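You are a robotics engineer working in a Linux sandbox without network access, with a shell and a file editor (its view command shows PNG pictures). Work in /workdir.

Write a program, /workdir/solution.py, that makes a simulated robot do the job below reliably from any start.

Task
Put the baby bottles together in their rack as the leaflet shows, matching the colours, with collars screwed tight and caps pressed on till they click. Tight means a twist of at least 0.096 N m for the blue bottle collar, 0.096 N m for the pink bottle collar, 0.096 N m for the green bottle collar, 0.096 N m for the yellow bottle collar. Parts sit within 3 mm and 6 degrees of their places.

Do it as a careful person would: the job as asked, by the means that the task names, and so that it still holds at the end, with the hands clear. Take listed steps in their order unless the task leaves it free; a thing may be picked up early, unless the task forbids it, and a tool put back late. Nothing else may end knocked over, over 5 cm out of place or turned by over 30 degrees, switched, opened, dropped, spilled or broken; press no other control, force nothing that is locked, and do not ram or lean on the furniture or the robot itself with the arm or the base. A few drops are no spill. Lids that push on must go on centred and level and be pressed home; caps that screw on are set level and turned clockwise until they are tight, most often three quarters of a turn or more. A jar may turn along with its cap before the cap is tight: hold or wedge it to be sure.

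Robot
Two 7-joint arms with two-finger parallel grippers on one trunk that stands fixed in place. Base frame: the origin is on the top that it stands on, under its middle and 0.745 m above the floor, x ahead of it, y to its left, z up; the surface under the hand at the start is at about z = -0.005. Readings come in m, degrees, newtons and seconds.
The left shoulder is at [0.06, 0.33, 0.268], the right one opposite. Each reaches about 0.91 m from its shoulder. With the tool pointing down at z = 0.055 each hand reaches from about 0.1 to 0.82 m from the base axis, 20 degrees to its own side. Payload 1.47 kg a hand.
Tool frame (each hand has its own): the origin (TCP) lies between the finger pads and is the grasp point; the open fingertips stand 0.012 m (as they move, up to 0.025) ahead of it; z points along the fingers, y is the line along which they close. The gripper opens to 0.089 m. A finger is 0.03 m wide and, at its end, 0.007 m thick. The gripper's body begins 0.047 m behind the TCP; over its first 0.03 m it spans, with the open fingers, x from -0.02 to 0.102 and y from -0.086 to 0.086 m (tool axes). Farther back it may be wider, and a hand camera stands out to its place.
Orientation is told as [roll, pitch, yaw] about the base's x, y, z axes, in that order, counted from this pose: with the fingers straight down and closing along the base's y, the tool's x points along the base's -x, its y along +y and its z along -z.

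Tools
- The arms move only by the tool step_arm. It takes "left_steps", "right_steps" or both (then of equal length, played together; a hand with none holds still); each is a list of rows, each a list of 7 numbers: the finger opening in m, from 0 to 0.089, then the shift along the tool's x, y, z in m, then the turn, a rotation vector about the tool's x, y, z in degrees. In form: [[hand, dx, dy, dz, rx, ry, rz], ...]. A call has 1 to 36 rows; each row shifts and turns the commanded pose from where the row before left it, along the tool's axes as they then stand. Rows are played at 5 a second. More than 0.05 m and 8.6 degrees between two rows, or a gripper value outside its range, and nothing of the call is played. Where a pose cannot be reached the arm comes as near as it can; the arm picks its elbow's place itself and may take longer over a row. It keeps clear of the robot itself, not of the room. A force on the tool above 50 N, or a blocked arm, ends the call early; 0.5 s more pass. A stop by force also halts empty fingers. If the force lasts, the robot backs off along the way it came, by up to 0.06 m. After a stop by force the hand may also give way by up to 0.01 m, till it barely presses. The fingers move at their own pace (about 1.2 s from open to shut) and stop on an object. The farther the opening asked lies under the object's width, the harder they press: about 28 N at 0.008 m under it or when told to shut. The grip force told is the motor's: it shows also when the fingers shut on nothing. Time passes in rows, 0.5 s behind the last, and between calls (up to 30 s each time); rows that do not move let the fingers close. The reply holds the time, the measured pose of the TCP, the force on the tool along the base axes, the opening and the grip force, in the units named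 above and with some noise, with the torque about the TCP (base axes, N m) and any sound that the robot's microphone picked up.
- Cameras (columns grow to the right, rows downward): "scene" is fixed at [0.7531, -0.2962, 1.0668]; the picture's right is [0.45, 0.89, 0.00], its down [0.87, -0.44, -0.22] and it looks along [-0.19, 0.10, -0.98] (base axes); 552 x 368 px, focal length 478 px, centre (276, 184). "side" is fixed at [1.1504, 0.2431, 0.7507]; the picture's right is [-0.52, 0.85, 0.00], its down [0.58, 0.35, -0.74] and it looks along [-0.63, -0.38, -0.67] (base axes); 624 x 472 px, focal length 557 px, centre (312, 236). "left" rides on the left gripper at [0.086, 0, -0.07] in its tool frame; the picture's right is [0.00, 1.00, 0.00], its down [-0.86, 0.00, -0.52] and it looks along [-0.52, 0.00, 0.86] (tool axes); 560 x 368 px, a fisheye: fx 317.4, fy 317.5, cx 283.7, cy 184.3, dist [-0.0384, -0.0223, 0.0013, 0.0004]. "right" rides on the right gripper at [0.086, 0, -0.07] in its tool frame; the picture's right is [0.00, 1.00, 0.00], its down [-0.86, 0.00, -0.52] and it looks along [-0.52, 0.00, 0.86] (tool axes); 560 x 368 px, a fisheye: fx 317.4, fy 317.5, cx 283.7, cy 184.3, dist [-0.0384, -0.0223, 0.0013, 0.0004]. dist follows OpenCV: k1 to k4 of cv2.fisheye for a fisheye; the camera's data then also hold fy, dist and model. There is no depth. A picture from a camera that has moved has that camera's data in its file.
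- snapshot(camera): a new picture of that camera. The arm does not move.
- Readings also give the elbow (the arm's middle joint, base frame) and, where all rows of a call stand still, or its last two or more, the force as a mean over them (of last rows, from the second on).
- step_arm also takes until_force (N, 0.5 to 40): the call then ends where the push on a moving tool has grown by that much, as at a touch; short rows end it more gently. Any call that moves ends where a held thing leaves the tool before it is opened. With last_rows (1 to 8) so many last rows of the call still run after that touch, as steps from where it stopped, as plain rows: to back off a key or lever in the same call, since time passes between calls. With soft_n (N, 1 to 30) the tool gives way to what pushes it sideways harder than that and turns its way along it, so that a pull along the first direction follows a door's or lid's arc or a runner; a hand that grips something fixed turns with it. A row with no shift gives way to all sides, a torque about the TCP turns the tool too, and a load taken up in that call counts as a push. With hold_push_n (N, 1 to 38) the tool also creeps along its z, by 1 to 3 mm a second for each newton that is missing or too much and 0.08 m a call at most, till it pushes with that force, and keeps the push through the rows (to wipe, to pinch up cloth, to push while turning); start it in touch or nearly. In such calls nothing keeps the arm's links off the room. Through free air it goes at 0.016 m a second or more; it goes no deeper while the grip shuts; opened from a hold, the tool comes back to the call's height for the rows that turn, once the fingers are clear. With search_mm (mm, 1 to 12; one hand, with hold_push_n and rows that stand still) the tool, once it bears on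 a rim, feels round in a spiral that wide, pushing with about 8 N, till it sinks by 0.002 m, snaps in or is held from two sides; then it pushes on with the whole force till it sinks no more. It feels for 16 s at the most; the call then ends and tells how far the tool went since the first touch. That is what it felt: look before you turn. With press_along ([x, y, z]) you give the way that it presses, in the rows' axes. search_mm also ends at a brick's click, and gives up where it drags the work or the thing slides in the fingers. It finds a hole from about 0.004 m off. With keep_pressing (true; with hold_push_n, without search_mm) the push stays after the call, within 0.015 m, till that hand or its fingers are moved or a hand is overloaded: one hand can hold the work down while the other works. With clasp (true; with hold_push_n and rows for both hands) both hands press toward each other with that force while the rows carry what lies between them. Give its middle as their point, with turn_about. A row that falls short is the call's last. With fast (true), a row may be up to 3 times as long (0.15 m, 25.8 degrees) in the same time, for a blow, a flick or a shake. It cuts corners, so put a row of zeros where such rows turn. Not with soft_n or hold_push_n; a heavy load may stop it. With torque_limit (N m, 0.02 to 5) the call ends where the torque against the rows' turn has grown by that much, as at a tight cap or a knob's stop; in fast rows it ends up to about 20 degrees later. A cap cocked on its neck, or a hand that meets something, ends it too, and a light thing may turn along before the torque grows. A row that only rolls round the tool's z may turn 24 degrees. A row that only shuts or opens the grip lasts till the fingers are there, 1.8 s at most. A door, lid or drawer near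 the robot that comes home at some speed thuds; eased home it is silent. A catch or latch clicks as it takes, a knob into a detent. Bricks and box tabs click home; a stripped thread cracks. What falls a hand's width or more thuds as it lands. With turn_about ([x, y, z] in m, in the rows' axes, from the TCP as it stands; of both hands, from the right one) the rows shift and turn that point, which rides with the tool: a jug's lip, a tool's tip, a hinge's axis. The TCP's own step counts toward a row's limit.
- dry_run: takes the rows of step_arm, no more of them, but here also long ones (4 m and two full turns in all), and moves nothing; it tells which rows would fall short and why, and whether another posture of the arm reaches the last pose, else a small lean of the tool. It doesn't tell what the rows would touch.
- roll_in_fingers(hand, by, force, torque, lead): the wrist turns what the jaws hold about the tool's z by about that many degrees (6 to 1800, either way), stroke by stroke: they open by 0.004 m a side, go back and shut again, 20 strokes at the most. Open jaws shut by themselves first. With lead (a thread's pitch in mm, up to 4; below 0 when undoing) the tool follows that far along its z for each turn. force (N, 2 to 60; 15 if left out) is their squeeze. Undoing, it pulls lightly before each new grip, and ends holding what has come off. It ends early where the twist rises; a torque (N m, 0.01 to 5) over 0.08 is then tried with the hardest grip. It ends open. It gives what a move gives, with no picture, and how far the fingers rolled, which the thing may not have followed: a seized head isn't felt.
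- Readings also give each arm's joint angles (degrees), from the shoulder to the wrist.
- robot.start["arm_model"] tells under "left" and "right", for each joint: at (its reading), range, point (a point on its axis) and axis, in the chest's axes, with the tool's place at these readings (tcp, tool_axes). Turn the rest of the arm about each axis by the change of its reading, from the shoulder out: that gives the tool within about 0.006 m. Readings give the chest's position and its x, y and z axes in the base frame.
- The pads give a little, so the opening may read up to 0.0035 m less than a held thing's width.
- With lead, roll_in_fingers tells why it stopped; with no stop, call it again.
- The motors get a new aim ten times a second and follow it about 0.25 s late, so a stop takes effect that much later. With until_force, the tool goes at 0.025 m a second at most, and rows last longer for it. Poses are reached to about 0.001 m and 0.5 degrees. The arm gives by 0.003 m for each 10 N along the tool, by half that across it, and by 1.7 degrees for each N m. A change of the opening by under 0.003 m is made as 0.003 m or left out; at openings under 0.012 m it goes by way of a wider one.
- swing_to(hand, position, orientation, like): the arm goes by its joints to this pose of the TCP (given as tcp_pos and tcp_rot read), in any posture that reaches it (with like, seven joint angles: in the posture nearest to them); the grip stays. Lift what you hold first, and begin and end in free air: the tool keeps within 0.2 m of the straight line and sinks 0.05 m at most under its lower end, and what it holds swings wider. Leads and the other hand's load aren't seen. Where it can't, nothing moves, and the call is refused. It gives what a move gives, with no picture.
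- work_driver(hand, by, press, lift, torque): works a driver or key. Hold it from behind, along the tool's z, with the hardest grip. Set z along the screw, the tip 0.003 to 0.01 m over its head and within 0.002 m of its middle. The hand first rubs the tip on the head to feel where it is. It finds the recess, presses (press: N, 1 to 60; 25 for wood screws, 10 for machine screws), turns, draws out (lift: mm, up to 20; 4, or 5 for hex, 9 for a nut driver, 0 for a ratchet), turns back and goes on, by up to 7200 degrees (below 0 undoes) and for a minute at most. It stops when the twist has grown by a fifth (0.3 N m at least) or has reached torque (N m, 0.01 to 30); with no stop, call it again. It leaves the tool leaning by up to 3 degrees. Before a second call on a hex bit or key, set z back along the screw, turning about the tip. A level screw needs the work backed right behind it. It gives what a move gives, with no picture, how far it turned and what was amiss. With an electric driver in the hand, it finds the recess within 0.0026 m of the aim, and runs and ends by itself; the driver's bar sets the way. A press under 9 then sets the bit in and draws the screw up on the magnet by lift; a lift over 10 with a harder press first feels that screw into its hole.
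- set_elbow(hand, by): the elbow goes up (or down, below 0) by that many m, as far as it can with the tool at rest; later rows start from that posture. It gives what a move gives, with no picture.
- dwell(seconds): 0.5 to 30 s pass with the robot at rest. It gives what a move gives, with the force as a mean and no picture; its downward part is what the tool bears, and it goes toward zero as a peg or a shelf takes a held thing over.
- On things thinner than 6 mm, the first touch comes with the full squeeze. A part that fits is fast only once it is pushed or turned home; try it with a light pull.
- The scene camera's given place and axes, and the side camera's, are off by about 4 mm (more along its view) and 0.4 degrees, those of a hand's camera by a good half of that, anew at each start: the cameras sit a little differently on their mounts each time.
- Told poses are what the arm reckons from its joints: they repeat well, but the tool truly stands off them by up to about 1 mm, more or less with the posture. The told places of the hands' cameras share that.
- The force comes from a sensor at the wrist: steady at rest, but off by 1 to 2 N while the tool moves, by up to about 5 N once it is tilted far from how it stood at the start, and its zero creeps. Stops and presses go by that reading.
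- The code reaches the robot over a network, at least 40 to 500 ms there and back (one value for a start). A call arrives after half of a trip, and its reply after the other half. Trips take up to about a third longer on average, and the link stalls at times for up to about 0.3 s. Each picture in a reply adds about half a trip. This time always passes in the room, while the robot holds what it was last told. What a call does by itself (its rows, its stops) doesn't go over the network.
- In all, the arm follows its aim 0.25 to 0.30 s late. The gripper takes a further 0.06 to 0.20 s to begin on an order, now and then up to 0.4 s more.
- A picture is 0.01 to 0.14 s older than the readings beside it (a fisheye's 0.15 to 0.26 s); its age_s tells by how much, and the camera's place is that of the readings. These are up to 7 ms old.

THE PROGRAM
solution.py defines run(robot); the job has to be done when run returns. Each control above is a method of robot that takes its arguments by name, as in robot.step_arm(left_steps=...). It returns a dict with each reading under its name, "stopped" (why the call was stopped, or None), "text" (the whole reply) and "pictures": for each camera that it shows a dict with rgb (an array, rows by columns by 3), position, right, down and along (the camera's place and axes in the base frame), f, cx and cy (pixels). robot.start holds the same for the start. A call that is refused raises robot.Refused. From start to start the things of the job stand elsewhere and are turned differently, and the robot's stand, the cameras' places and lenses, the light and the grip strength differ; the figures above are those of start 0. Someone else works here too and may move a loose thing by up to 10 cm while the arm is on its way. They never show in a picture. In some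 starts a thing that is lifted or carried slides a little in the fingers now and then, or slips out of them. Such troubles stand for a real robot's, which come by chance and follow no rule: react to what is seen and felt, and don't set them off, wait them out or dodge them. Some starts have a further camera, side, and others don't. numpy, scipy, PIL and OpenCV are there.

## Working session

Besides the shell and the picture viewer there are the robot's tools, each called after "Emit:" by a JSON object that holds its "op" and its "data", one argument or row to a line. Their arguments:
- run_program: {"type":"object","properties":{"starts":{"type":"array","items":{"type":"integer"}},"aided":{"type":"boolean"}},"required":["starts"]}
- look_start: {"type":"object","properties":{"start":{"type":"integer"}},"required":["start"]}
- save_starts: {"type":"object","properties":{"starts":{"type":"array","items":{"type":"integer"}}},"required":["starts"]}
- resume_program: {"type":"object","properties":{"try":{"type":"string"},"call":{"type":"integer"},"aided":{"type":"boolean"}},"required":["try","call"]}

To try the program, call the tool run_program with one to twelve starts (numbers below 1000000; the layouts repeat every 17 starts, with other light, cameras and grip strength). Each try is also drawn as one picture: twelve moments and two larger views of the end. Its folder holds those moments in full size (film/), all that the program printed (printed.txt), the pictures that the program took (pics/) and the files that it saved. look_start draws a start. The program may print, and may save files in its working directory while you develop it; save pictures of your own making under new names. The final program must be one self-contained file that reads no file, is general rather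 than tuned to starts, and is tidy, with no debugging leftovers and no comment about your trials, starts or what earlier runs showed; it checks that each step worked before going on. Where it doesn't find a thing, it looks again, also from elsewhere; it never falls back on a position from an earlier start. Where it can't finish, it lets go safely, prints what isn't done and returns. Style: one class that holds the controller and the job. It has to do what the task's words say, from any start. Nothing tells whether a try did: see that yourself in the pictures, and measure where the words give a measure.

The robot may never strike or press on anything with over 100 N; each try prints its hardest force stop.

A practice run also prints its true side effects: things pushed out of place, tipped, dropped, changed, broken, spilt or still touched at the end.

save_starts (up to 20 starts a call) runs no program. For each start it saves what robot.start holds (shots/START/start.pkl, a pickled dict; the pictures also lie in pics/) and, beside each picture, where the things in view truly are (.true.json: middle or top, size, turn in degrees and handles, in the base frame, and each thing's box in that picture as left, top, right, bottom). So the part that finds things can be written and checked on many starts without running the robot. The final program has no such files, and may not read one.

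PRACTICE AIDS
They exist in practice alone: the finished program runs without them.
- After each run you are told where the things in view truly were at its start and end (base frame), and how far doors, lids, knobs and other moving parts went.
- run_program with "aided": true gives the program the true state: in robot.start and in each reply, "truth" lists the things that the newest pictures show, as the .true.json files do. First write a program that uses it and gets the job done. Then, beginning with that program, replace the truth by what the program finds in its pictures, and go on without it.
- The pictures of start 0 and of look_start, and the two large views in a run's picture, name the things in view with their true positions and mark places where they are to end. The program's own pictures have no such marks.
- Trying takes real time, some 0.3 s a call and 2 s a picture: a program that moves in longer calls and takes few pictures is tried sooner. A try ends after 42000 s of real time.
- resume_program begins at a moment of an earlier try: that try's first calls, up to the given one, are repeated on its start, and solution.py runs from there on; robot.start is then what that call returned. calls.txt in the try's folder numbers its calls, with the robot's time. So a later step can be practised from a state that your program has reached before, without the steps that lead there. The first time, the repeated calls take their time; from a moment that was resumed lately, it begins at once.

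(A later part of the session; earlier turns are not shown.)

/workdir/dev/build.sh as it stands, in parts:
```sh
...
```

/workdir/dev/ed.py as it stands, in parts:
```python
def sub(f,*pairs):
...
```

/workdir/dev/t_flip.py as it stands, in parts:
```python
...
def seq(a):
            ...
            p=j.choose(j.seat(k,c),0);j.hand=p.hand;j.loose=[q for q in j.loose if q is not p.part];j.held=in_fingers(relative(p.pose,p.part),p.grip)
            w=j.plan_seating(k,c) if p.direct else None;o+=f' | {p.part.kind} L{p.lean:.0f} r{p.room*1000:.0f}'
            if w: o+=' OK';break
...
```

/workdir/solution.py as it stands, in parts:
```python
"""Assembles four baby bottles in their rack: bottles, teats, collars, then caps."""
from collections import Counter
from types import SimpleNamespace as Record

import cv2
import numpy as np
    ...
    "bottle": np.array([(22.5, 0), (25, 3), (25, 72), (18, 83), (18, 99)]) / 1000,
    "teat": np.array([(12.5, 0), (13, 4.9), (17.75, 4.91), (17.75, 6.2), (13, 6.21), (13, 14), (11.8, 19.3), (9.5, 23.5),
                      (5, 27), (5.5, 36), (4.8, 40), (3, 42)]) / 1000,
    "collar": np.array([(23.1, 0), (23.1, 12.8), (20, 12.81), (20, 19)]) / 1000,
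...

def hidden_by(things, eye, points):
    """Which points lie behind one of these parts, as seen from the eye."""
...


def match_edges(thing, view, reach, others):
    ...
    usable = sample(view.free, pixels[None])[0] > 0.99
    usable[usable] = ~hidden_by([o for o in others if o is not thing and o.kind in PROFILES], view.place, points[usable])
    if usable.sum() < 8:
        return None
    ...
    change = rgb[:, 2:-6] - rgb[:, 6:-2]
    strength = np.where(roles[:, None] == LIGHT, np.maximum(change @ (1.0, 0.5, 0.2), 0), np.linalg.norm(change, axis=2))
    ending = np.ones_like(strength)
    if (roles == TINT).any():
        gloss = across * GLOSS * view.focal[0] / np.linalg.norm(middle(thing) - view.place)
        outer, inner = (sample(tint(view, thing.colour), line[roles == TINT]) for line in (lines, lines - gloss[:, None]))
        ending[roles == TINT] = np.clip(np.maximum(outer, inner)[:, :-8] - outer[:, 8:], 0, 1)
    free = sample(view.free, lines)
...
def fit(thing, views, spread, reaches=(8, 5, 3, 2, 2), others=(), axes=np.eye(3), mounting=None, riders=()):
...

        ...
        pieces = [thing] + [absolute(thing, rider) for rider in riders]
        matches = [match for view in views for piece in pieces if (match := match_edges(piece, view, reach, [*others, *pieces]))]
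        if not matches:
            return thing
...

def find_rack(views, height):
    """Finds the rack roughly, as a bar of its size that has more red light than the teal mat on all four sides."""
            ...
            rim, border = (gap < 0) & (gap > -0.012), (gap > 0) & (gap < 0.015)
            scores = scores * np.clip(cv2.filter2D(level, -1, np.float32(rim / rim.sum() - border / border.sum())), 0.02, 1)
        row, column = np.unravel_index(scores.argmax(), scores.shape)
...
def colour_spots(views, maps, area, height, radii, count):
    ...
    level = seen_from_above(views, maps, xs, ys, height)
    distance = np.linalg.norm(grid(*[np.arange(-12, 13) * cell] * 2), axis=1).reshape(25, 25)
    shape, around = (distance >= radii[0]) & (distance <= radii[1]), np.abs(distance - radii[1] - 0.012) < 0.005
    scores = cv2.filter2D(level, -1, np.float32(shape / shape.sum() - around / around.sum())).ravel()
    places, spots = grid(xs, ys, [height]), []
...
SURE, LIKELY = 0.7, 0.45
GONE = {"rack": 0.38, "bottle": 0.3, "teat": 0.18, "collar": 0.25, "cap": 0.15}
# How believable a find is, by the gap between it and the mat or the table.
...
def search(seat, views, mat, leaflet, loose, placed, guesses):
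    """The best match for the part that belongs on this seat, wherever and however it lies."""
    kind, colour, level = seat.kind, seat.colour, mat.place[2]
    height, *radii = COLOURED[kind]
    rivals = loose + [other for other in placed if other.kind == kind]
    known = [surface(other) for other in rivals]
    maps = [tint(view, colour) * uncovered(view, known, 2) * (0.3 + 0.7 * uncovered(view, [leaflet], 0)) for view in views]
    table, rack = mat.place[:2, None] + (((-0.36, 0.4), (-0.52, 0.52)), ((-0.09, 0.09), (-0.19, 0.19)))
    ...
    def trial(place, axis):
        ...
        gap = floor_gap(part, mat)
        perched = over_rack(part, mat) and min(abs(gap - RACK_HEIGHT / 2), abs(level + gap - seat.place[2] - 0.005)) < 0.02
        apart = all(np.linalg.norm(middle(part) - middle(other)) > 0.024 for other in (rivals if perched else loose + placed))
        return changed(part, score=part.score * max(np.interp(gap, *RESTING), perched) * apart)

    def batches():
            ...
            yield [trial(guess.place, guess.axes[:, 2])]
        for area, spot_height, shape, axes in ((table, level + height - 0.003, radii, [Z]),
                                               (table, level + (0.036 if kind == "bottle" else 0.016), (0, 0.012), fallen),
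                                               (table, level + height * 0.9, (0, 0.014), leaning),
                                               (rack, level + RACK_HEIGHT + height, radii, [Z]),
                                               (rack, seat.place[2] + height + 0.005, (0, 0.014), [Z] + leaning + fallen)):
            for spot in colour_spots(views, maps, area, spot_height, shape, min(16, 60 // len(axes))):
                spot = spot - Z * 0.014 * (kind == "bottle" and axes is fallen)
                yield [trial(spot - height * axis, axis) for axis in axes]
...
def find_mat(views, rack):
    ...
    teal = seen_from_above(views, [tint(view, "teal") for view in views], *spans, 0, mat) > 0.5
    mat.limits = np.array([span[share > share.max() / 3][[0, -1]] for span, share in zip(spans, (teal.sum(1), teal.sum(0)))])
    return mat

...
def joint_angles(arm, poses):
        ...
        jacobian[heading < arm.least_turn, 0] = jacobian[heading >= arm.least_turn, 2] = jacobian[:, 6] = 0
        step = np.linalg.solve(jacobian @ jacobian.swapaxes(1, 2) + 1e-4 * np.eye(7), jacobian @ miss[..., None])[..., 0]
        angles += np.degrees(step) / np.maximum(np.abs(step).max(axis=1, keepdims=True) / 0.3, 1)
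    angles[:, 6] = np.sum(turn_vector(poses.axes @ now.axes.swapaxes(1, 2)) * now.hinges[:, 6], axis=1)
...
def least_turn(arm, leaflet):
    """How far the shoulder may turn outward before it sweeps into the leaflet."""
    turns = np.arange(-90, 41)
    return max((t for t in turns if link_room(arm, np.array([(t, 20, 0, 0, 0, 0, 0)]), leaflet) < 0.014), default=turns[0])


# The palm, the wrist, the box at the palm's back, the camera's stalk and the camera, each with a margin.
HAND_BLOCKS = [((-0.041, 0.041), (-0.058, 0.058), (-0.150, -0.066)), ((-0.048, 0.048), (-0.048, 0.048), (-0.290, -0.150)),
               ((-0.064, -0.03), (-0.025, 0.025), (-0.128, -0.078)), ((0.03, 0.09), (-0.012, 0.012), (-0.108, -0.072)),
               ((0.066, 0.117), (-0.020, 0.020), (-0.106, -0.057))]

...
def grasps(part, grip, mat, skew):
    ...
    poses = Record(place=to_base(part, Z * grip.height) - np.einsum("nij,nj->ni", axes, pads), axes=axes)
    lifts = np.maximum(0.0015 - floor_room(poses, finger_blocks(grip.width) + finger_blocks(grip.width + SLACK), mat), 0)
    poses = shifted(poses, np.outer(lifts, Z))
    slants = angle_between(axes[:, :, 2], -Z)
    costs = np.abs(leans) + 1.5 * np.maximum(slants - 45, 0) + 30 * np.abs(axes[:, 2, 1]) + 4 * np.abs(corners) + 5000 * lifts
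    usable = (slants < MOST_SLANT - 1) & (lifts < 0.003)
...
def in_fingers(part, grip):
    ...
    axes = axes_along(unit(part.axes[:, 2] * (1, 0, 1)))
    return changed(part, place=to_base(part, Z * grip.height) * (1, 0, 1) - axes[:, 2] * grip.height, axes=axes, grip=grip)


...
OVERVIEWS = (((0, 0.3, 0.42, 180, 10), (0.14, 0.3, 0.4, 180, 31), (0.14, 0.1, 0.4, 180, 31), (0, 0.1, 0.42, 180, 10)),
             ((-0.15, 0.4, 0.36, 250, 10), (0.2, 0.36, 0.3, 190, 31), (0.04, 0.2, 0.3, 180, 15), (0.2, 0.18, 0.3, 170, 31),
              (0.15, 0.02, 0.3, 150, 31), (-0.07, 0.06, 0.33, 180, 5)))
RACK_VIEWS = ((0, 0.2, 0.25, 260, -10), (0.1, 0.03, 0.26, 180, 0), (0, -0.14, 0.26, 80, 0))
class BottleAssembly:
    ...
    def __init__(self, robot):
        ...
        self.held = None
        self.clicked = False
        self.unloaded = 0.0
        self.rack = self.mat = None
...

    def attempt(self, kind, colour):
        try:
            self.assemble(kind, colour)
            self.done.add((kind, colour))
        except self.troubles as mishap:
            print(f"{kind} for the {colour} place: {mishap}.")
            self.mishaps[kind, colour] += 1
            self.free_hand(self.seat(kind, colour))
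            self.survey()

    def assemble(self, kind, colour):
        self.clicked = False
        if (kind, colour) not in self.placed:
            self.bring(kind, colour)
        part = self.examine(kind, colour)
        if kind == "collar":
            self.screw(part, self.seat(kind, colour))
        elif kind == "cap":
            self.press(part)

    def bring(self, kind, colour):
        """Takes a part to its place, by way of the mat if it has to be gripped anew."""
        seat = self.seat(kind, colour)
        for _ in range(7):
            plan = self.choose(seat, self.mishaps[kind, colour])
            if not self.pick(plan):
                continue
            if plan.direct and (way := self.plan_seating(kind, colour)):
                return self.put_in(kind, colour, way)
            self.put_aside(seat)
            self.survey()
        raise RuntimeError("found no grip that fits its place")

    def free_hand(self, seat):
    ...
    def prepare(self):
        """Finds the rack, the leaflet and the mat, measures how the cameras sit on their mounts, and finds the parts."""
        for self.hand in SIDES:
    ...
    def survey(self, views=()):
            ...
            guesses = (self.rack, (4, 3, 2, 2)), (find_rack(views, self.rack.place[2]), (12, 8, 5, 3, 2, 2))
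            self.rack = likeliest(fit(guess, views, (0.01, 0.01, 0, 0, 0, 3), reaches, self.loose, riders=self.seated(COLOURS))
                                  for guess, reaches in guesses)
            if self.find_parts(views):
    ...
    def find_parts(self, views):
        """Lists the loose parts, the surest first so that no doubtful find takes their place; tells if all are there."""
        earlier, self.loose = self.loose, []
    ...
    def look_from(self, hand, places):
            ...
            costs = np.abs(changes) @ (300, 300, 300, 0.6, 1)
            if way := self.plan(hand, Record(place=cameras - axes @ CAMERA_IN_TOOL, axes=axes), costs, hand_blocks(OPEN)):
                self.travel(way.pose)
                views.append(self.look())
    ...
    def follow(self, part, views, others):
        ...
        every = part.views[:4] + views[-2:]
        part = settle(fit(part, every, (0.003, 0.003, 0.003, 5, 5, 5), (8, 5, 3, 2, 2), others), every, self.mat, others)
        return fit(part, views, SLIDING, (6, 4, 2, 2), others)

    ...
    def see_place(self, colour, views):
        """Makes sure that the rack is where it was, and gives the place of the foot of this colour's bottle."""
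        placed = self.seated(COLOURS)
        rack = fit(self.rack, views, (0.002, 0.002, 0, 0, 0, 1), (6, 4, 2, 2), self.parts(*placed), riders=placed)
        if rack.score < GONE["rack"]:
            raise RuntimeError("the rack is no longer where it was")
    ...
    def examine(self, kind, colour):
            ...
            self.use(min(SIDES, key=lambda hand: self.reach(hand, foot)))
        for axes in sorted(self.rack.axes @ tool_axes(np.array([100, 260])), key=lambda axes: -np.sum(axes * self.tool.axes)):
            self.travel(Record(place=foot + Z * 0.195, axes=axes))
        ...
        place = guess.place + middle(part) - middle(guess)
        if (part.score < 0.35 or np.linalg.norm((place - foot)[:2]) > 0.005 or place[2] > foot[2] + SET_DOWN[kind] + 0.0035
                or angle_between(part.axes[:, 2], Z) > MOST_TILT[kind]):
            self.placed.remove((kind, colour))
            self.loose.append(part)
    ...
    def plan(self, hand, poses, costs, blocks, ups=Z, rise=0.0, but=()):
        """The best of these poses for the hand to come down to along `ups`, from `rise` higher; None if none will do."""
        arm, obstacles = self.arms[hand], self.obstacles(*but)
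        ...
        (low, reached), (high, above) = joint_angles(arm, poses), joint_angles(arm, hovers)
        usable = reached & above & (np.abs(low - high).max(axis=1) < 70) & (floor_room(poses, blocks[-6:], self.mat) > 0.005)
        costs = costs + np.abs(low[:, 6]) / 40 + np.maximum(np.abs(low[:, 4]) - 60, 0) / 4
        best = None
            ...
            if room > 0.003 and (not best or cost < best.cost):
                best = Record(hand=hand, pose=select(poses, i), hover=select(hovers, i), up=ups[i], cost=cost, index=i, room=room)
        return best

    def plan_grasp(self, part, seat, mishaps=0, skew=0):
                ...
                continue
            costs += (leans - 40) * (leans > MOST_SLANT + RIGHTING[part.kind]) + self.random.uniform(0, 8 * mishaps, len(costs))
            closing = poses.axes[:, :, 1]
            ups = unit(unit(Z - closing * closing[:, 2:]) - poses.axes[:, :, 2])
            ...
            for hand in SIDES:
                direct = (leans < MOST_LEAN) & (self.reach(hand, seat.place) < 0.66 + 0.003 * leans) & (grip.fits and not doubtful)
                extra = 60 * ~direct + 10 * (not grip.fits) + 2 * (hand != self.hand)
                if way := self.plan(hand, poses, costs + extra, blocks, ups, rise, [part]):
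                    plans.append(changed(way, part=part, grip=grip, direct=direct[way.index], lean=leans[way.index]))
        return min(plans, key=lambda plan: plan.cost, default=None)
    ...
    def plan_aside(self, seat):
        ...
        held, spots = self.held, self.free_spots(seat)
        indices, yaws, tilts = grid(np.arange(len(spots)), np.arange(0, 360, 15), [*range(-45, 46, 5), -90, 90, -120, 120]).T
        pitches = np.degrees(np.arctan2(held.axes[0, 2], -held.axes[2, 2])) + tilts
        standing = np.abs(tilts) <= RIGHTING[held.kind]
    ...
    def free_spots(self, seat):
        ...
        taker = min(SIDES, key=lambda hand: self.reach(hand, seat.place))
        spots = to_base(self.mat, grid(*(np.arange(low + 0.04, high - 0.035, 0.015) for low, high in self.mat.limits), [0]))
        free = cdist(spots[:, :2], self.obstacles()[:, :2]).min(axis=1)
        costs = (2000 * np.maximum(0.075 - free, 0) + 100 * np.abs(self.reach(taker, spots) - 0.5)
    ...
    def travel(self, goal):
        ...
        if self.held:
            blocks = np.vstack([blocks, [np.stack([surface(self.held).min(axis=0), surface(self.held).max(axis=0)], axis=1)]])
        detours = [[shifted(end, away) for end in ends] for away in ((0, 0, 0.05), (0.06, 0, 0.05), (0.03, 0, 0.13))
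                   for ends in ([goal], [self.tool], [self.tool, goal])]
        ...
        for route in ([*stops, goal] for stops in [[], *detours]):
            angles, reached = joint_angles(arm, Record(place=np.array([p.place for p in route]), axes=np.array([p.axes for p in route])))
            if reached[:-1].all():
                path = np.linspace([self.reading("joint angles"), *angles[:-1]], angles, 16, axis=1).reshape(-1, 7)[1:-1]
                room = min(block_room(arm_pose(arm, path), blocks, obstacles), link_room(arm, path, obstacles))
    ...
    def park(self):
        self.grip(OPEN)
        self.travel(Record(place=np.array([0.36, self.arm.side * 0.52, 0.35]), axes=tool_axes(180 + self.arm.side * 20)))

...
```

```bash
cd /workdir && export OMP_NUM_THREADS=1 OPENBLAS_NUM_THREADS=1 && cat > dev/b.py <<'E'
exec(open('dev/ed.py').read())
sub('a','''(13, 14), (11.8, 19.3), (9.5, 23.5),
                      (5, 27)''','''(13, 14), (11.8, 19.3),
                      (9.5, 23.5), (5, 27)''',
'''"""Assembles four baby bottles in their rack: bottles, teats, collars, then caps."""''',
'''"""Assembles four baby bottles in their rack: bottles, teats, collars, then caps.

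Things are found by fitting their outlines to the hand cameras' pictures. A pose is a record with a `place` and a
matrix of `axes`; a part's place is the middle of its foot. Lengths are in m and angles in degrees.
"""''')
sub('b','''    usable[usable] = ~hidden_by([o for o in others if o is not thing and o.kind in PROFILES], view.place, points[usable])
''','''    others = [other for other in others if other is not thing and other.kind in PROFILES]
    usable[usable] = ~hidden_by(others, view.place, points[usable])
''','''    strength = np.where(roles[:, None] == LIGHT, np.maximum(change @ (1.0, 0.5, 0.2), 0), np.linalg.norm(change, axis=2))
''','''    darkening = np.maximum(change @ (1.0, 0.5, 0.2), 0)
    strength = np.where(roles[:, None] == LIGHT, darkening, np.linalg.norm(change, axis=2))
''','''    if (roles == TINT).any():''','''    if (tinted := roles == TINT).any():''','line[roles == TINT]','line[tinted]','ending[roles == TINT]','ending[tinted]',
'''for piece in pieces if (match''','''for piece in pieces
                   if (match''',
'''            scores = scores * np.clip(cv2.filter2D(level, -1, np.float32(rim / rim.sum() - border / border.sum())), 0.02, 1)''',
'''            scores = scores * np.clip(contrast(level, rim, border), 0.02, 1)''',
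'''def find_rack(''','''def contrast(image, shape, around):
    """By how much an image's mean under one mask exceeds that under another, with the masks centred on each pixel."""
    return cv2.filter2D(image, -1, np.float32(shape / shape.sum() - around / around.sum()))


def find_rack(''')
sub('c','cv2.filter2D(level, -1, np.float32(shape / shape.sum() - around / around.sum())).ravel()','contrast(level, shape, around).ravel()',
'[tint(view, colour) * uncovered(view, known, 2) * (0.3 + 0.7 * uncovered(view, [leaflet], 0)) for view in views]','[tint(v, colour) * uncovered(v, known, 2) * (0.3 + 0.7 * uncovered(v, [leaflet], 0)) for v in views]',
'''        perched = over_rack(part, mat) and min(abs(gap - RACK_HEIGHT / 2), abs(level + gap - seat.place[2] - 0.005)) < 0.02
        apart = all(np.linalg.norm(middle(part) - middle(other)) > 0.024 for other in (rivals if perched else loose + placed))
''','''        perched = over_rack(part, mat) and min(abs(gap - RACK_HEIGHT / 2), abs(gap - perch)) < 0.02
        apart = all(distance(part, other) > 0.024 for other in (rivals if perched else loose + placed))
''','''    kind, colour, level = seat.kind, seat.colour, mat.place[2]
''','''    kind, colour, perch = seat.kind, seat.colour, seat.place[2] - mat.place[2] + 0.005
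''','''        for area, spot_height, shape, axes in ((table, level + height - 0.003, radii, [Z]),
                                               (table, level + (0.036 if kind == "bottle" else 0.016), (0, 0.012), fallen),
                                               (table, level + height * 0.9, (0, 0.014), leaning),
                                               (rack, level + RACK_HEIGHT + height, radii, [Z]),
                                               (rack, seat.place[2] + height + 0.005, (0, 0.014), [Z] + leaning + fallen)):
            for spot in colour_spots(views, maps, area, spot_height, shape, min(16, 60 // len(axes))):
''','''        for area, level, shape, axes in ((table, height - 0.003, radii, [Z]),
                                         (table, 0.036 if kind == "bottle" else 0.016, (0, 0.012), fallen),
                                         (table, height * 0.9, (0, 0.014), leaning),
                                         (rack, RACK_HEIGHT + height, radii, [Z]),
                                         (rack, perch + height, (0, 0.014), [Z] + leaning + fallen)):
            for spot in colour_spots(views, maps, area, mat.place[2] + level, shape, min(16, 60 // len(axes))):
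''','''    mat.limits = np.array([span[share > share.max() / 3][[0, -1]] for span, share in zip(spans, (teal.sum(1), teal.sum(0)))])
''','''    shares = teal.sum(axis=1), teal.sum(axis=0)
    mat.limits = np.array([span[share > share.max() / 3][[0, -1]] for span, share in zip(spans, shares)])
''','"rack": 0.38, "bottle": 0.3,','"rack": 0.33, "bottle": 0.26,',
'''    distance = np.linalg.norm(grid(*[np.arange(-12, 13) * cell] * 2), axis=1).reshape(25, 25)
    shape, around = (distance >= radii[0]) & (distance <= radii[1]), np.abs(distance - radii[1] - 0.012) < 0.005
''','''    radius = np.linalg.norm(grid(*[np.arange(-12, 13) * cell] * 2), axis=1).reshape(25, 25)
    shape, around = (radius >= radii[0]) & (radius <= radii[1]), np.abs(radius - radii[1] - 0.012) < 0.005
''')
sub('b','''def hidden_by(''','''def distance(thing, other):
    return np.linalg.norm(middle(thing) - middle(other))


def hidden_by(''')
sub('d','''        step = np.linalg.solve(jacobian @ jacobian.swapaxes(1, 2) + 1e-4 * np.eye(7), jacobian @ miss[..., None])[..., 0]
''','''        normal = jacobian @ jacobian.swapaxes(1, 2) + 1e-4 * np.eye(7)
        step = np.linalg.solve(normal, jacobian @ miss[..., None])[..., 0]
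''','''    turns = np.arange(-90, 41)
    return max((t for t in turns if link_room(arm, np.array([(t, 20, 0, 0, 0, 0, 0)]), leaflet) < 0.014), default=turns[0])
''','''    tight = [t for t in range(-90, 41) if link_room(arm, np.array([(t, 20, 0, 0, 0, 0, 0)]), leaflet) < 0.014]
    return max(tight, default=-90)
''','''(-0.150, -0.066)), ((-0.048''','''(-0.150, -0.066)),
               ((-0.048''','''(-0.128, -0.078)), ((0.03''','''(-0.128, -0.078)),
               ((0.03''',
'''    lifts = np.maximum(0.0015 - floor_room(poses, finger_blocks(grip.width) + finger_blocks(grip.width + SLACK), mat), 0)
''','''    fingers = finger_blocks(grip.width) + finger_blocks(grip.width + SLACK)
    lifts = np.maximum(0.0015 - floor_room(poses, fingers, mat), 0)
''','''np.abs(leans) + 1.5 * np.maximum(slants - 45, 0) + 30 * np.abs(axes[:, 2, 1]) + 4 * np.abs(corners) + 5000 * lifts''',
'''(np.abs(leans) + 1.5 * np.maximum(slants - 45, 0) + 30 * np.abs(axes[:, 2, 1])
             + 4 * np.abs(corners) + 5000 * lifts)''',
'''    return changed(part, place=to_base(part, Z * grip.height) * (1, 0, 1) - axes[:, 2] * grip.height, axes=axes, grip=grip)
''','''    pads = to_base(part, Z * grip.height) * (1, 0, 1)
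    return changed(part, place=pads - axes[:, 2] * grip.height, axes=axes, grip=grip)
''')
redef('e','''
    def attempt(self, kind, colour):
        """One try at a step. After a mishap all is looked at anew, also the teats that no collar holds yet."""
        try:
            if self.disturbed:
                self.survey()
            self.assemble(kind, colour)
            self.done.add((kind, colour))
            self.disturbed = False
        except self.troubles as mishap:
            print(f"The {kind} for the {colour} place: {mishap}.")
            self.mishaps[kind, colour] += 1
            self.done -= {("teat", other) for other in COLOURS if ("collar", other) not in self.placed}
            self.disturbed = True
            self.free_hand(self.seat(kind, colour))

    def free_hand(self, seat):
        """Leaves the hand empty and above everything; what cannot be put aside is set down where it is."""
        for patient in (True, True, True, False, False):
            try:
                if not self.held:
                    self.grip(min(max(self.opening, self.reading("width") + 0.012), OPEN))
                    self.withdraw()
                elif patient:
                    self.withdraw()
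                    self.put_aside(seat)
                else:
                    self.move(shifted(self.tool, Z * (self.mat.place - self.tool.place)), until_force=4)
                    self.release(SLACK)
                return
            except self.troubles as mishap:
                print(f"Freeing the hand: {mishap}.")
''')
sub('e','''        self.clicked = False
        self.unloaded''','''        self.clicked = self.disturbed = False
        self.unloaded''',
'''(0.04, 0.2, 0.3, 180, 15), (0.2, 0.18, 0.3, 170, 31),
              (0.15''','''(0.04, 0.2, 0.3, 180, 15),
              (0.2, 0.18, 0.3, 170, 31), (0.15''',
'measures how the cameras sit on their mounts, and finds','measures how the cameras are mounted, and finds',
'''            self.rack = likeliest(fit(guess, views, (0.01, 0.01, 0, 0, 0, 3), reaches, self.loose, riders=self.seated(COLOURS))
''','''            placed = self.seated(COLOURS)
            self.rack = likeliest(fit(guess, views, (0.01, 0.01, 0, 0, 0, 3), reaches, self.loose, riders=placed)
''','''Lists the loose parts, the surest first so that no doubtful find takes their place; tells if all are there.''','''Lists the loose parts, the surest first so that none is taken for another, and tells if all are there.''',
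'''            if way := self.plan(hand, Record(place=cameras - axes @ CAMERA_IN_TOOL, axes=axes), costs, hand_blocks(OPEN)):
''','''            poses = Record(place=cameras - axes @ CAMERA_IN_TOOL, axes=axes)
            if way := self.plan(hand, poses, costs, hand_blocks(OPEN)):
''','''        part = settle(fit(part, every, (0.003, 0.003, 0.003, 5, 5, 5), (8, 5, 3, 2, 2), others), every, self.mat, others)
        return fit(part, views, SLIDING''','''        part = fit(part, every, (0.003, 0.003, 0.003, 5, 5, 5), (8, 5, 3, 2, 2), others)
        return fit(settle(part, every, self.mat, others), views, SLIDING''',
'''        for axes in sorted(self.rack.axes @ tool_axes(np.array([100, 260])), key=''','''        sides = self.rack.axes @ tool_axes(np.array([100, 260]))
        for axes in sorted(sides, key=''',
'''        if (part.score < 0.35 or np.linalg.norm((place - foot)[:2]) > 0.005 or place[2] > foot[2] + SET_DOWN[kind] + 0.0035
                or angle_between(part.axes[:, 2], Z) > MOST_TILT[kind]):
''','''        astray = np.linalg.norm((place - foot)[:2]) > 0.005 or place[2] > foot[2] + SET_DOWN[kind] + 0.0035
        if part.score < 0.35 or astray or angle_between(part.axes[:, 2], Z) > MOST_TILT[kind]:
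''','''The best of these poses for the hand to come down to along `ups`, from `rise` higher; None if none will do.''','''The best of these poses for the hand to come down to along `ups`, from `rise` higher, if any will do.''',
'''        usable = reached & above & (np.abs(low - high).max(axis=1) < 70) & (floor_room(poses, blocks[-6:], self.mat) > 0.005)
''','''        body_clear = floor_room(poses, blocks[-1 - len(HAND_BLOCKS):], self.mat) > 0.005
        usable = reached & above & body_clear & (np.abs(low - high).max(axis=1) < 70)
''','''up=ups[i], cost=cost, index=i, room=room)''','''up=ups[i],
                              cost=cost, index=i, room=room)''',
'''RIGHTING[part.kind]) + self.random''','''RIGHTING[part.kind])
            costs += self.random''',
'''                direct = (leans < MOST_LEAN) & (self.reach(hand, seat.place) < 0.66 + 0.003 * leans) & (grip''','''                in_reach = self.reach(hand, seat.place) < 0.66 + 0.003 * leans
                direct = in_reach & (leans < MOST_LEAN) & (grip''',
'''        indices, yaws, tilts = grid(np.arange(len(spots)), np.arange(0, 360, 15), [*range(-45, 46, 5), -90, 90, -120, 120]).T
''','''        indices, yaws, tilts = grid(range(len(spots)), range(0, 360, 15), [*range(-45, 46, 5), -90, 90, -120, 120]).T
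''','''        spots = to_base(self.mat, grid(*(np.arange(low + 0.04, high - 0.035, 0.015) for low, high in self.mat.limits), [0]))
''','''        spans = [np.arange(low + 0.04, high - 0.035, 0.015) for low, high in self.mat.limits]
        spots = to_base(self.mat, grid(*spans, [0]))
''','''            blocks = np.vstack([blocks, [np.stack([surface(self.held).min(axis=0), surface(self.held).max(axis=0)], axis=1)]])
''','''            load = surface(self.held)
            blocks = np.vstack([blocks, [np.stack([load.min(axis=0), load.max(axis=0)], axis=1)]])
''','''            angles, reached = joint_angles(arm, Record(place=np.array([p.place for p in route]), axes=np.array([p.axes for p in route])))
''','''            poses = Record(place=np.array([pose.place for pose in route]), axes=np.array([pose.axes for pose in route]))
            angles, reached = joint_angles(arm, poses)
''','''                path = np.linspace([self.reading("joint angles"), *angles[:-1]], angles, 16, axis=1)''','''                starts = [self.reading("joint angles"), *angles[:-1]]
                path = np.linspace(starts, angles, 16, axis=1)''',
'''        self.travel(Record(place=np.array([0.36, self.arm.side * 0.52, 0.35]), axes=tool_axes(180 + self.arm.side * 20)))
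''','''        side = self.arm.side
        self.travel(Record(place=np.array([0.36, side * 0.52, 0.35]), axes=tool_axes(180 + side * 20)))
''',', lean=leans[way.index]','')
sub('t_flip.py','{p.lean:.0f}','{angle_between(p.part.axes[:,2],-p.pose.axes[:,2]):.0f}')
E
python dev/b.py && sh dev/build.sh final && awk 'length>120{print FNR": "$0}' solution.py; cat > dev/unused.py <<'E'
import ast,re
s=open('/workdir/solution.py').read();t=ast.parse(s)
N={n.name for n in ast.walk(t) if isinstance(n,ast.FunctionDef)}|{n.id for n in ast.walk(t) if isinstance(n,ast.Name)}|{n.arg for n in ast.walk(t) if isinstance(n,(ast.arg,ast.keyword)) and n.arg}
print([n for n in sorted(N) if len(re.findall(r'\b'+n+r'\b',s))==1 and n not in dir(__builtins__)])
for f in ast.walk(t):
    if isinstance(f,ast.FunctionDef):
        st={n.id for n in ast.walk(f) if isinstance(n,ast.Name) and isinstance(n.ctx,ast.Store)}|{a.arg for a in f.args.args};ld={n.id for n in ast.walk(f) if isinstance(n,ast.Name) and isinstance(n.ctx,ast.Load)}
        if st-ld-{'_'}: print(f.name,st-ld-{'_'})
E
python dev/unused.py; timeout 200 python dev/t_plan.py 4 6 7 15; timeout 200 python dev/t_surv2.py 8:1275 24:778 12:70 12:595
```

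```text
1421 solution.py
['__init__', 'at_height', 'borderMode', 'indexing', 'initial', 'like', 'search_mm', 'seconds', 'torque_limit']
4 least [-90, -90] | pbot L90 r18 aside t90 r7 | pbot L30 r14 | ybot L52 r13 aside t90 r18 | ybot L30 r18 | btea L0 r16 aside t0 r18 [32s]
6 least [-38, -90] | bbot L75 r18 aside t90 r18 | bbot L30 r9 | ybot L67 r18 aside t90 r14 | ybot L30 r5 | ytea L0 r18 aside t0 r18 [36s]
7 least [-90, 16] | pbot L75 r10 aside t90 r13 | pbot L52 r14 aside t0 r14 | btea L0 r8 | ptea L30 r18 [36s]
15 least [-90, 5] | btea L0 r5 | ytea L0 r18 aside t0 r18 | pcol L22 r12 | bcap L8 r8 [16s]
021_start8 1275 MISSING 24s MISS green bottle cap [1.292, -0.291, -0.721] 95
021_start24 778  1s 
021_start12 70  11s 
021_start12 595  27s 
```

```bash
cd /workdir && ls dev dev/src dev/bak && grep -n "at_height" -r dev/src && cat dev/build.sh && wc -l dev/src/*
```

```text
dev:
a.py
b.py
bak
build.sh
c.py
cam0.py
chk.py
d.py
drop_off.txt
ed.py
layouts.pkl
ld.py
lg.sh
lib0.py
m_scene0.png
m_scene1.png
m_side0.png
m_side1.png
marg.py
mon.sh
mon.txt
mont.py
o.txt
shim.py
src
st_rack.py
t_body.py
t_close.py
t_col.py
t_dbg.py
t_drops.py
t_find.py
t_flip.py
t_follow.py
t_frack.py
t_held.py
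t_lay.py
t_leaf.py
t_leaf2.py
t_lean.py
t_lm.py
t_lm2.py
t_map.py
t_plan.py
t_prof.py
t_rack.py
t_rack0.py
t_slide.py
t_surv.py
t_surv2.py
t_upper.py
unused.py
z.png
z2.png

dev/bak:
final_023.py
src_021
src_022
src_023

dev/src:
a_geo.py
b_vision.py
c_find.py
d_arm.py
e_job.py
dev/src/a_geo.py:137:def at_height(view, pixels, height):
cd /workdir; cat dev/src/*.py > solution.py; [ "$1" = final ] || cat dev/shim.py >> solution.py; python -m py_compile solution.py; wc -l solution.py
  176 dev/src/a_geo.py
  236 dev/src/b_vision.py
  185 dev/src/c_find.py
  151 dev/src/d_arm.py
  673 dev/src/e_job.py
 1421 total
```

```bash
cd /workdir && cat dev/src/a_geo.py
```

```text
"""Assembles four baby bottles in their rack: bottles, teats, collars, then caps.

Things are found by fitting their outlines to the hand cameras' pictures. A pose is a record with a `place` and a
matrix of `axes`; a part's place is the middle of its foot. Lengths are in m and angles in degrees.
"""
from collections import Counter
from types import SimpleNamespace as Record

import cv2
import numpy as np
from scipy.spatial.distance import cdist
from scipy.spatial.transform import Rotation

X, Y, Z = np.eye(3)
BASE = Record(place=np.zeros(3), axes=np.eye(3))
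TOOL_DOWN = np.diag([-1.0, 1.0, -1.0])
SIDES = {"left": 1, "right": -1}
OPEN = 0.089
CAMERA_IN_TOOL = np.array([0.086, 0.0, -0.07])

# The rack's holes from the robot's right to its left, as the leaflet shows them.
COLOURS = ("blue", "pink", "green", "yellow")
RACK_OUTLINE = ((-0.036, 0.042), (-0.1575, 0.1575))
RACK_HEIGHT = 0.026
HOLE_PITCH = 0.078
HOLE_RADIUS = 0.026
HOLE_DEPTH = 0.021
MAT_THICKNESS = 0.009

# Outlines of the parts as (radius, height over the foot).
PROFILES = {
    "bottle": np.array([(22.5, 0), (25, 3), (25, 72), (18, 83), (18, 99)]) / 1000,
    "teat": np.array([(12.5, 0), (13, 4.9), (17.75, 4.91), (17.75, 6.2), (13, 6.21), (13, 14), (11.8, 19.3),
                      (9.5, 23.5), (5, 27), (5.5, 36), (4.8, 40), (3, 42)]) / 1000,
    "collar": np.array([(23.1, 0), (23.1, 12.8), (20, 12.81), (20, 19)]) / 1000,
    "cap": np.array([(23, 0), (22.3, 20), (21.3, 30), (19.3, 38), (10, 41.7), (1, 42)]) / 1000,
}
BAND = (0.0595, 0.072)
NECK_BORE = 0.0147
COLLAR_BORE = 0.0137
SKIRT_BORE = 0.0207  # The inner radius of a collar or a cap at its foot.


def unit(vectors):
    return vectors / np.maximum(np.linalg.norm(vectors, axis=-1, keepdims=True), 1e-12)


def turn(degrees):
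    """The rotation matrix of a rotation vector given in degrees."""
    return Rotation.from_rotvec(degrees, degrees=True).as_matrix()


def turn_vector(matrix):
    return Rotation.from_matrix(matrix).as_rotvec(degrees=True)


def angle_between(a, b):
    return np.degrees(np.arccos(np.clip(np.sum(unit(a) * unit(b), axis=-1), -1, 1)))


def axes_along(axis):
    """The smallest rotation that takes z to this axis."""
    hinge = np.cross(Z, axis)
    return turn((unit(hinge) if np.linalg.norm(hinge) > 1e-9 else X) * angle_between(Z, axis))


def to_base(frame, points):
    return frame.place + points @ frame.axes.T


def to_local(frame, points):
    return (points - frame.place) @ frame.axes


def changed(record, **fields):
    return Record(**{**vars(record), **fields})


def shifted(pose, shift):
    return changed(pose, place=pose.place + shift)


def absolute(frame, pose):
    return changed(pose, place=to_base(frame, pose.place), axes=frame.axes @ pose.axes)


def relative(frame, pose):
    return changed(pose, place=to_local(frame, pose.place), axes=frame.axes.T @ pose.axes)


def select(poses, index):
    return Record(place=poses.place[index], axes=poses.axes[index])


def tool_axes(yaw, pitch=0.0):
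    """The axes of a tool that points down, turned by the yaw; the pitch lifts its camera's side."""
    return turn(np.multiply.outer(yaw, Z)) @ TOOL_DOWN @ turn(np.multiply.outer(pitch, Y))


def fingertip(opening):
    """How far the fingertips stand ahead of the TCP; they swing on links 55 mm long."""
    return np.sqrt(0.055 ** 2 - (opening / 2 - 0.009) ** 2) - 0.030


def grid(*axes):
    return np.stack(np.meshgrid(*axes, indexing="ij"), axis=-1).reshape(-1, len(axes))


def finger_blocks(opening):
    """Both fingers as boxes in the tool frame, each given by its x, y and z limits."""
    tip, inner = fingertip(opening), opening / 2
    steps = ((0.015, 0.0, 0.007, 0.0, 0.022), (0.016, 0.0, 0.012, 0.020, 0.045), (0.017, 0.004, 0.020, 0.038, 0.085),
             (0.012, 0.018, 0.035, 0.048, 0.085))
    return [((-half, half), sorted((side * (inner + near), side * (inner + far))), (tip - back, tip - front))
            for side in (1, -1) for half, near, far, front, back in steps]


def project(view, points):
    local = to_local(view, points)
    radius = np.maximum(np.hypot(local[..., 0], local[..., 1]), 1e-12)
    angle = np.arctan2(radius, local[..., 2])
    bounded = np.minimum(angle, 1.3)
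    bent = angle * np.polyval([*view.distortion[::-1], 1], bounded ** 2)
    return local[..., :2] * (bent / radius)[..., None] * view.focal + view.centre


def camera_rays(view, pixels):
    """Unit rays through these pixels, in the camera's own axes."""
    flat = (pixels - view.centre) / view.focal
    bent = np.maximum(np.linalg.norm(flat, axis=-1), 1e-12)
    angle = bent
    for _ in range(8):
        angle = bent / np.polyval([*view.distortion[::-1], 1], np.minimum(angle, 1.3) ** 2)
    return np.concatenate([flat * (np.sin(angle) / bent)[..., None], np.cos(angle)[..., None]], axis=-1)


def at_height(view, pixels, height):
    rays = camera_rays(view, pixels) @ view.axes.T
    return view.place + rays * ((height - view.place[2]) / np.minimum(rays[..., 2:], -1e-3))


def sample(image, pixels):
    """Reads an image at a two-dimensional array of pixel positions; outside it is zero."""
    return cv2.remap(image, pixels.astype(np.float32), None, cv2.INTER_LINEAR)


def mount(view, error):
    """Corrects a view's told place by the camera's mounting error (shift in m, turn in degrees)."""
    view.place = view.told_place + view.told_axes @ error[:3]
    view.axes = view.told_axes @ turn(error[3:])


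def make_view(picture, hand, tool, opening):
    """A hand camera's picture with its geometry and a mask of what the fingers leave free."""
    axes = np.array([picture["right"], picture["down"], picture["along"]]).T
    view = Record(hand=hand, told_place=np.array(picture["position"]), told_axes=Rotation.from_matrix(axes).as_matrix(),
                  focal=np.array([picture["f"], picture["fy"]]), centre=np.array([picture["cx"], picture["cy"]]),
                  distortion=list(picture["dist"]), tints={}, white=np.ones(3, np.float32),
                  rgb=cv2.GaussianBlur(np.asarray(picture["rgb"], np.float32), (0, 0), 0.6))
    mount(view, np.zeros(6))
    view.fingers = [to_base(tool, grid(*(np.linspace(*span, 3) for span in block))) for block in finger_blocks(opening)]
    mask_fingers(view, 9)
    return view


def mask_fingers(view, margin):
    view.free = uncovered(view, view.fingers, margin)


def uncovered(view, clouds, margin):
    """A mask of what these clouds of points leave free in a view, less a margin in pixels."""
    free = np.ones(view.rgb.shape[:2], np.uint8)
    for cloud in clouds:
        if (ahead := to_local(view, cloud)[:, 2] > 0).any():
            cv2.fillConvexPoly(free, cv2.convexHull(project(view, cloud[ahead]).round().astype(np.int32)), 0)
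    return cv2.erode(free, np.ones((2 * margin + 1,) * 2)).astype(np.float32)
```

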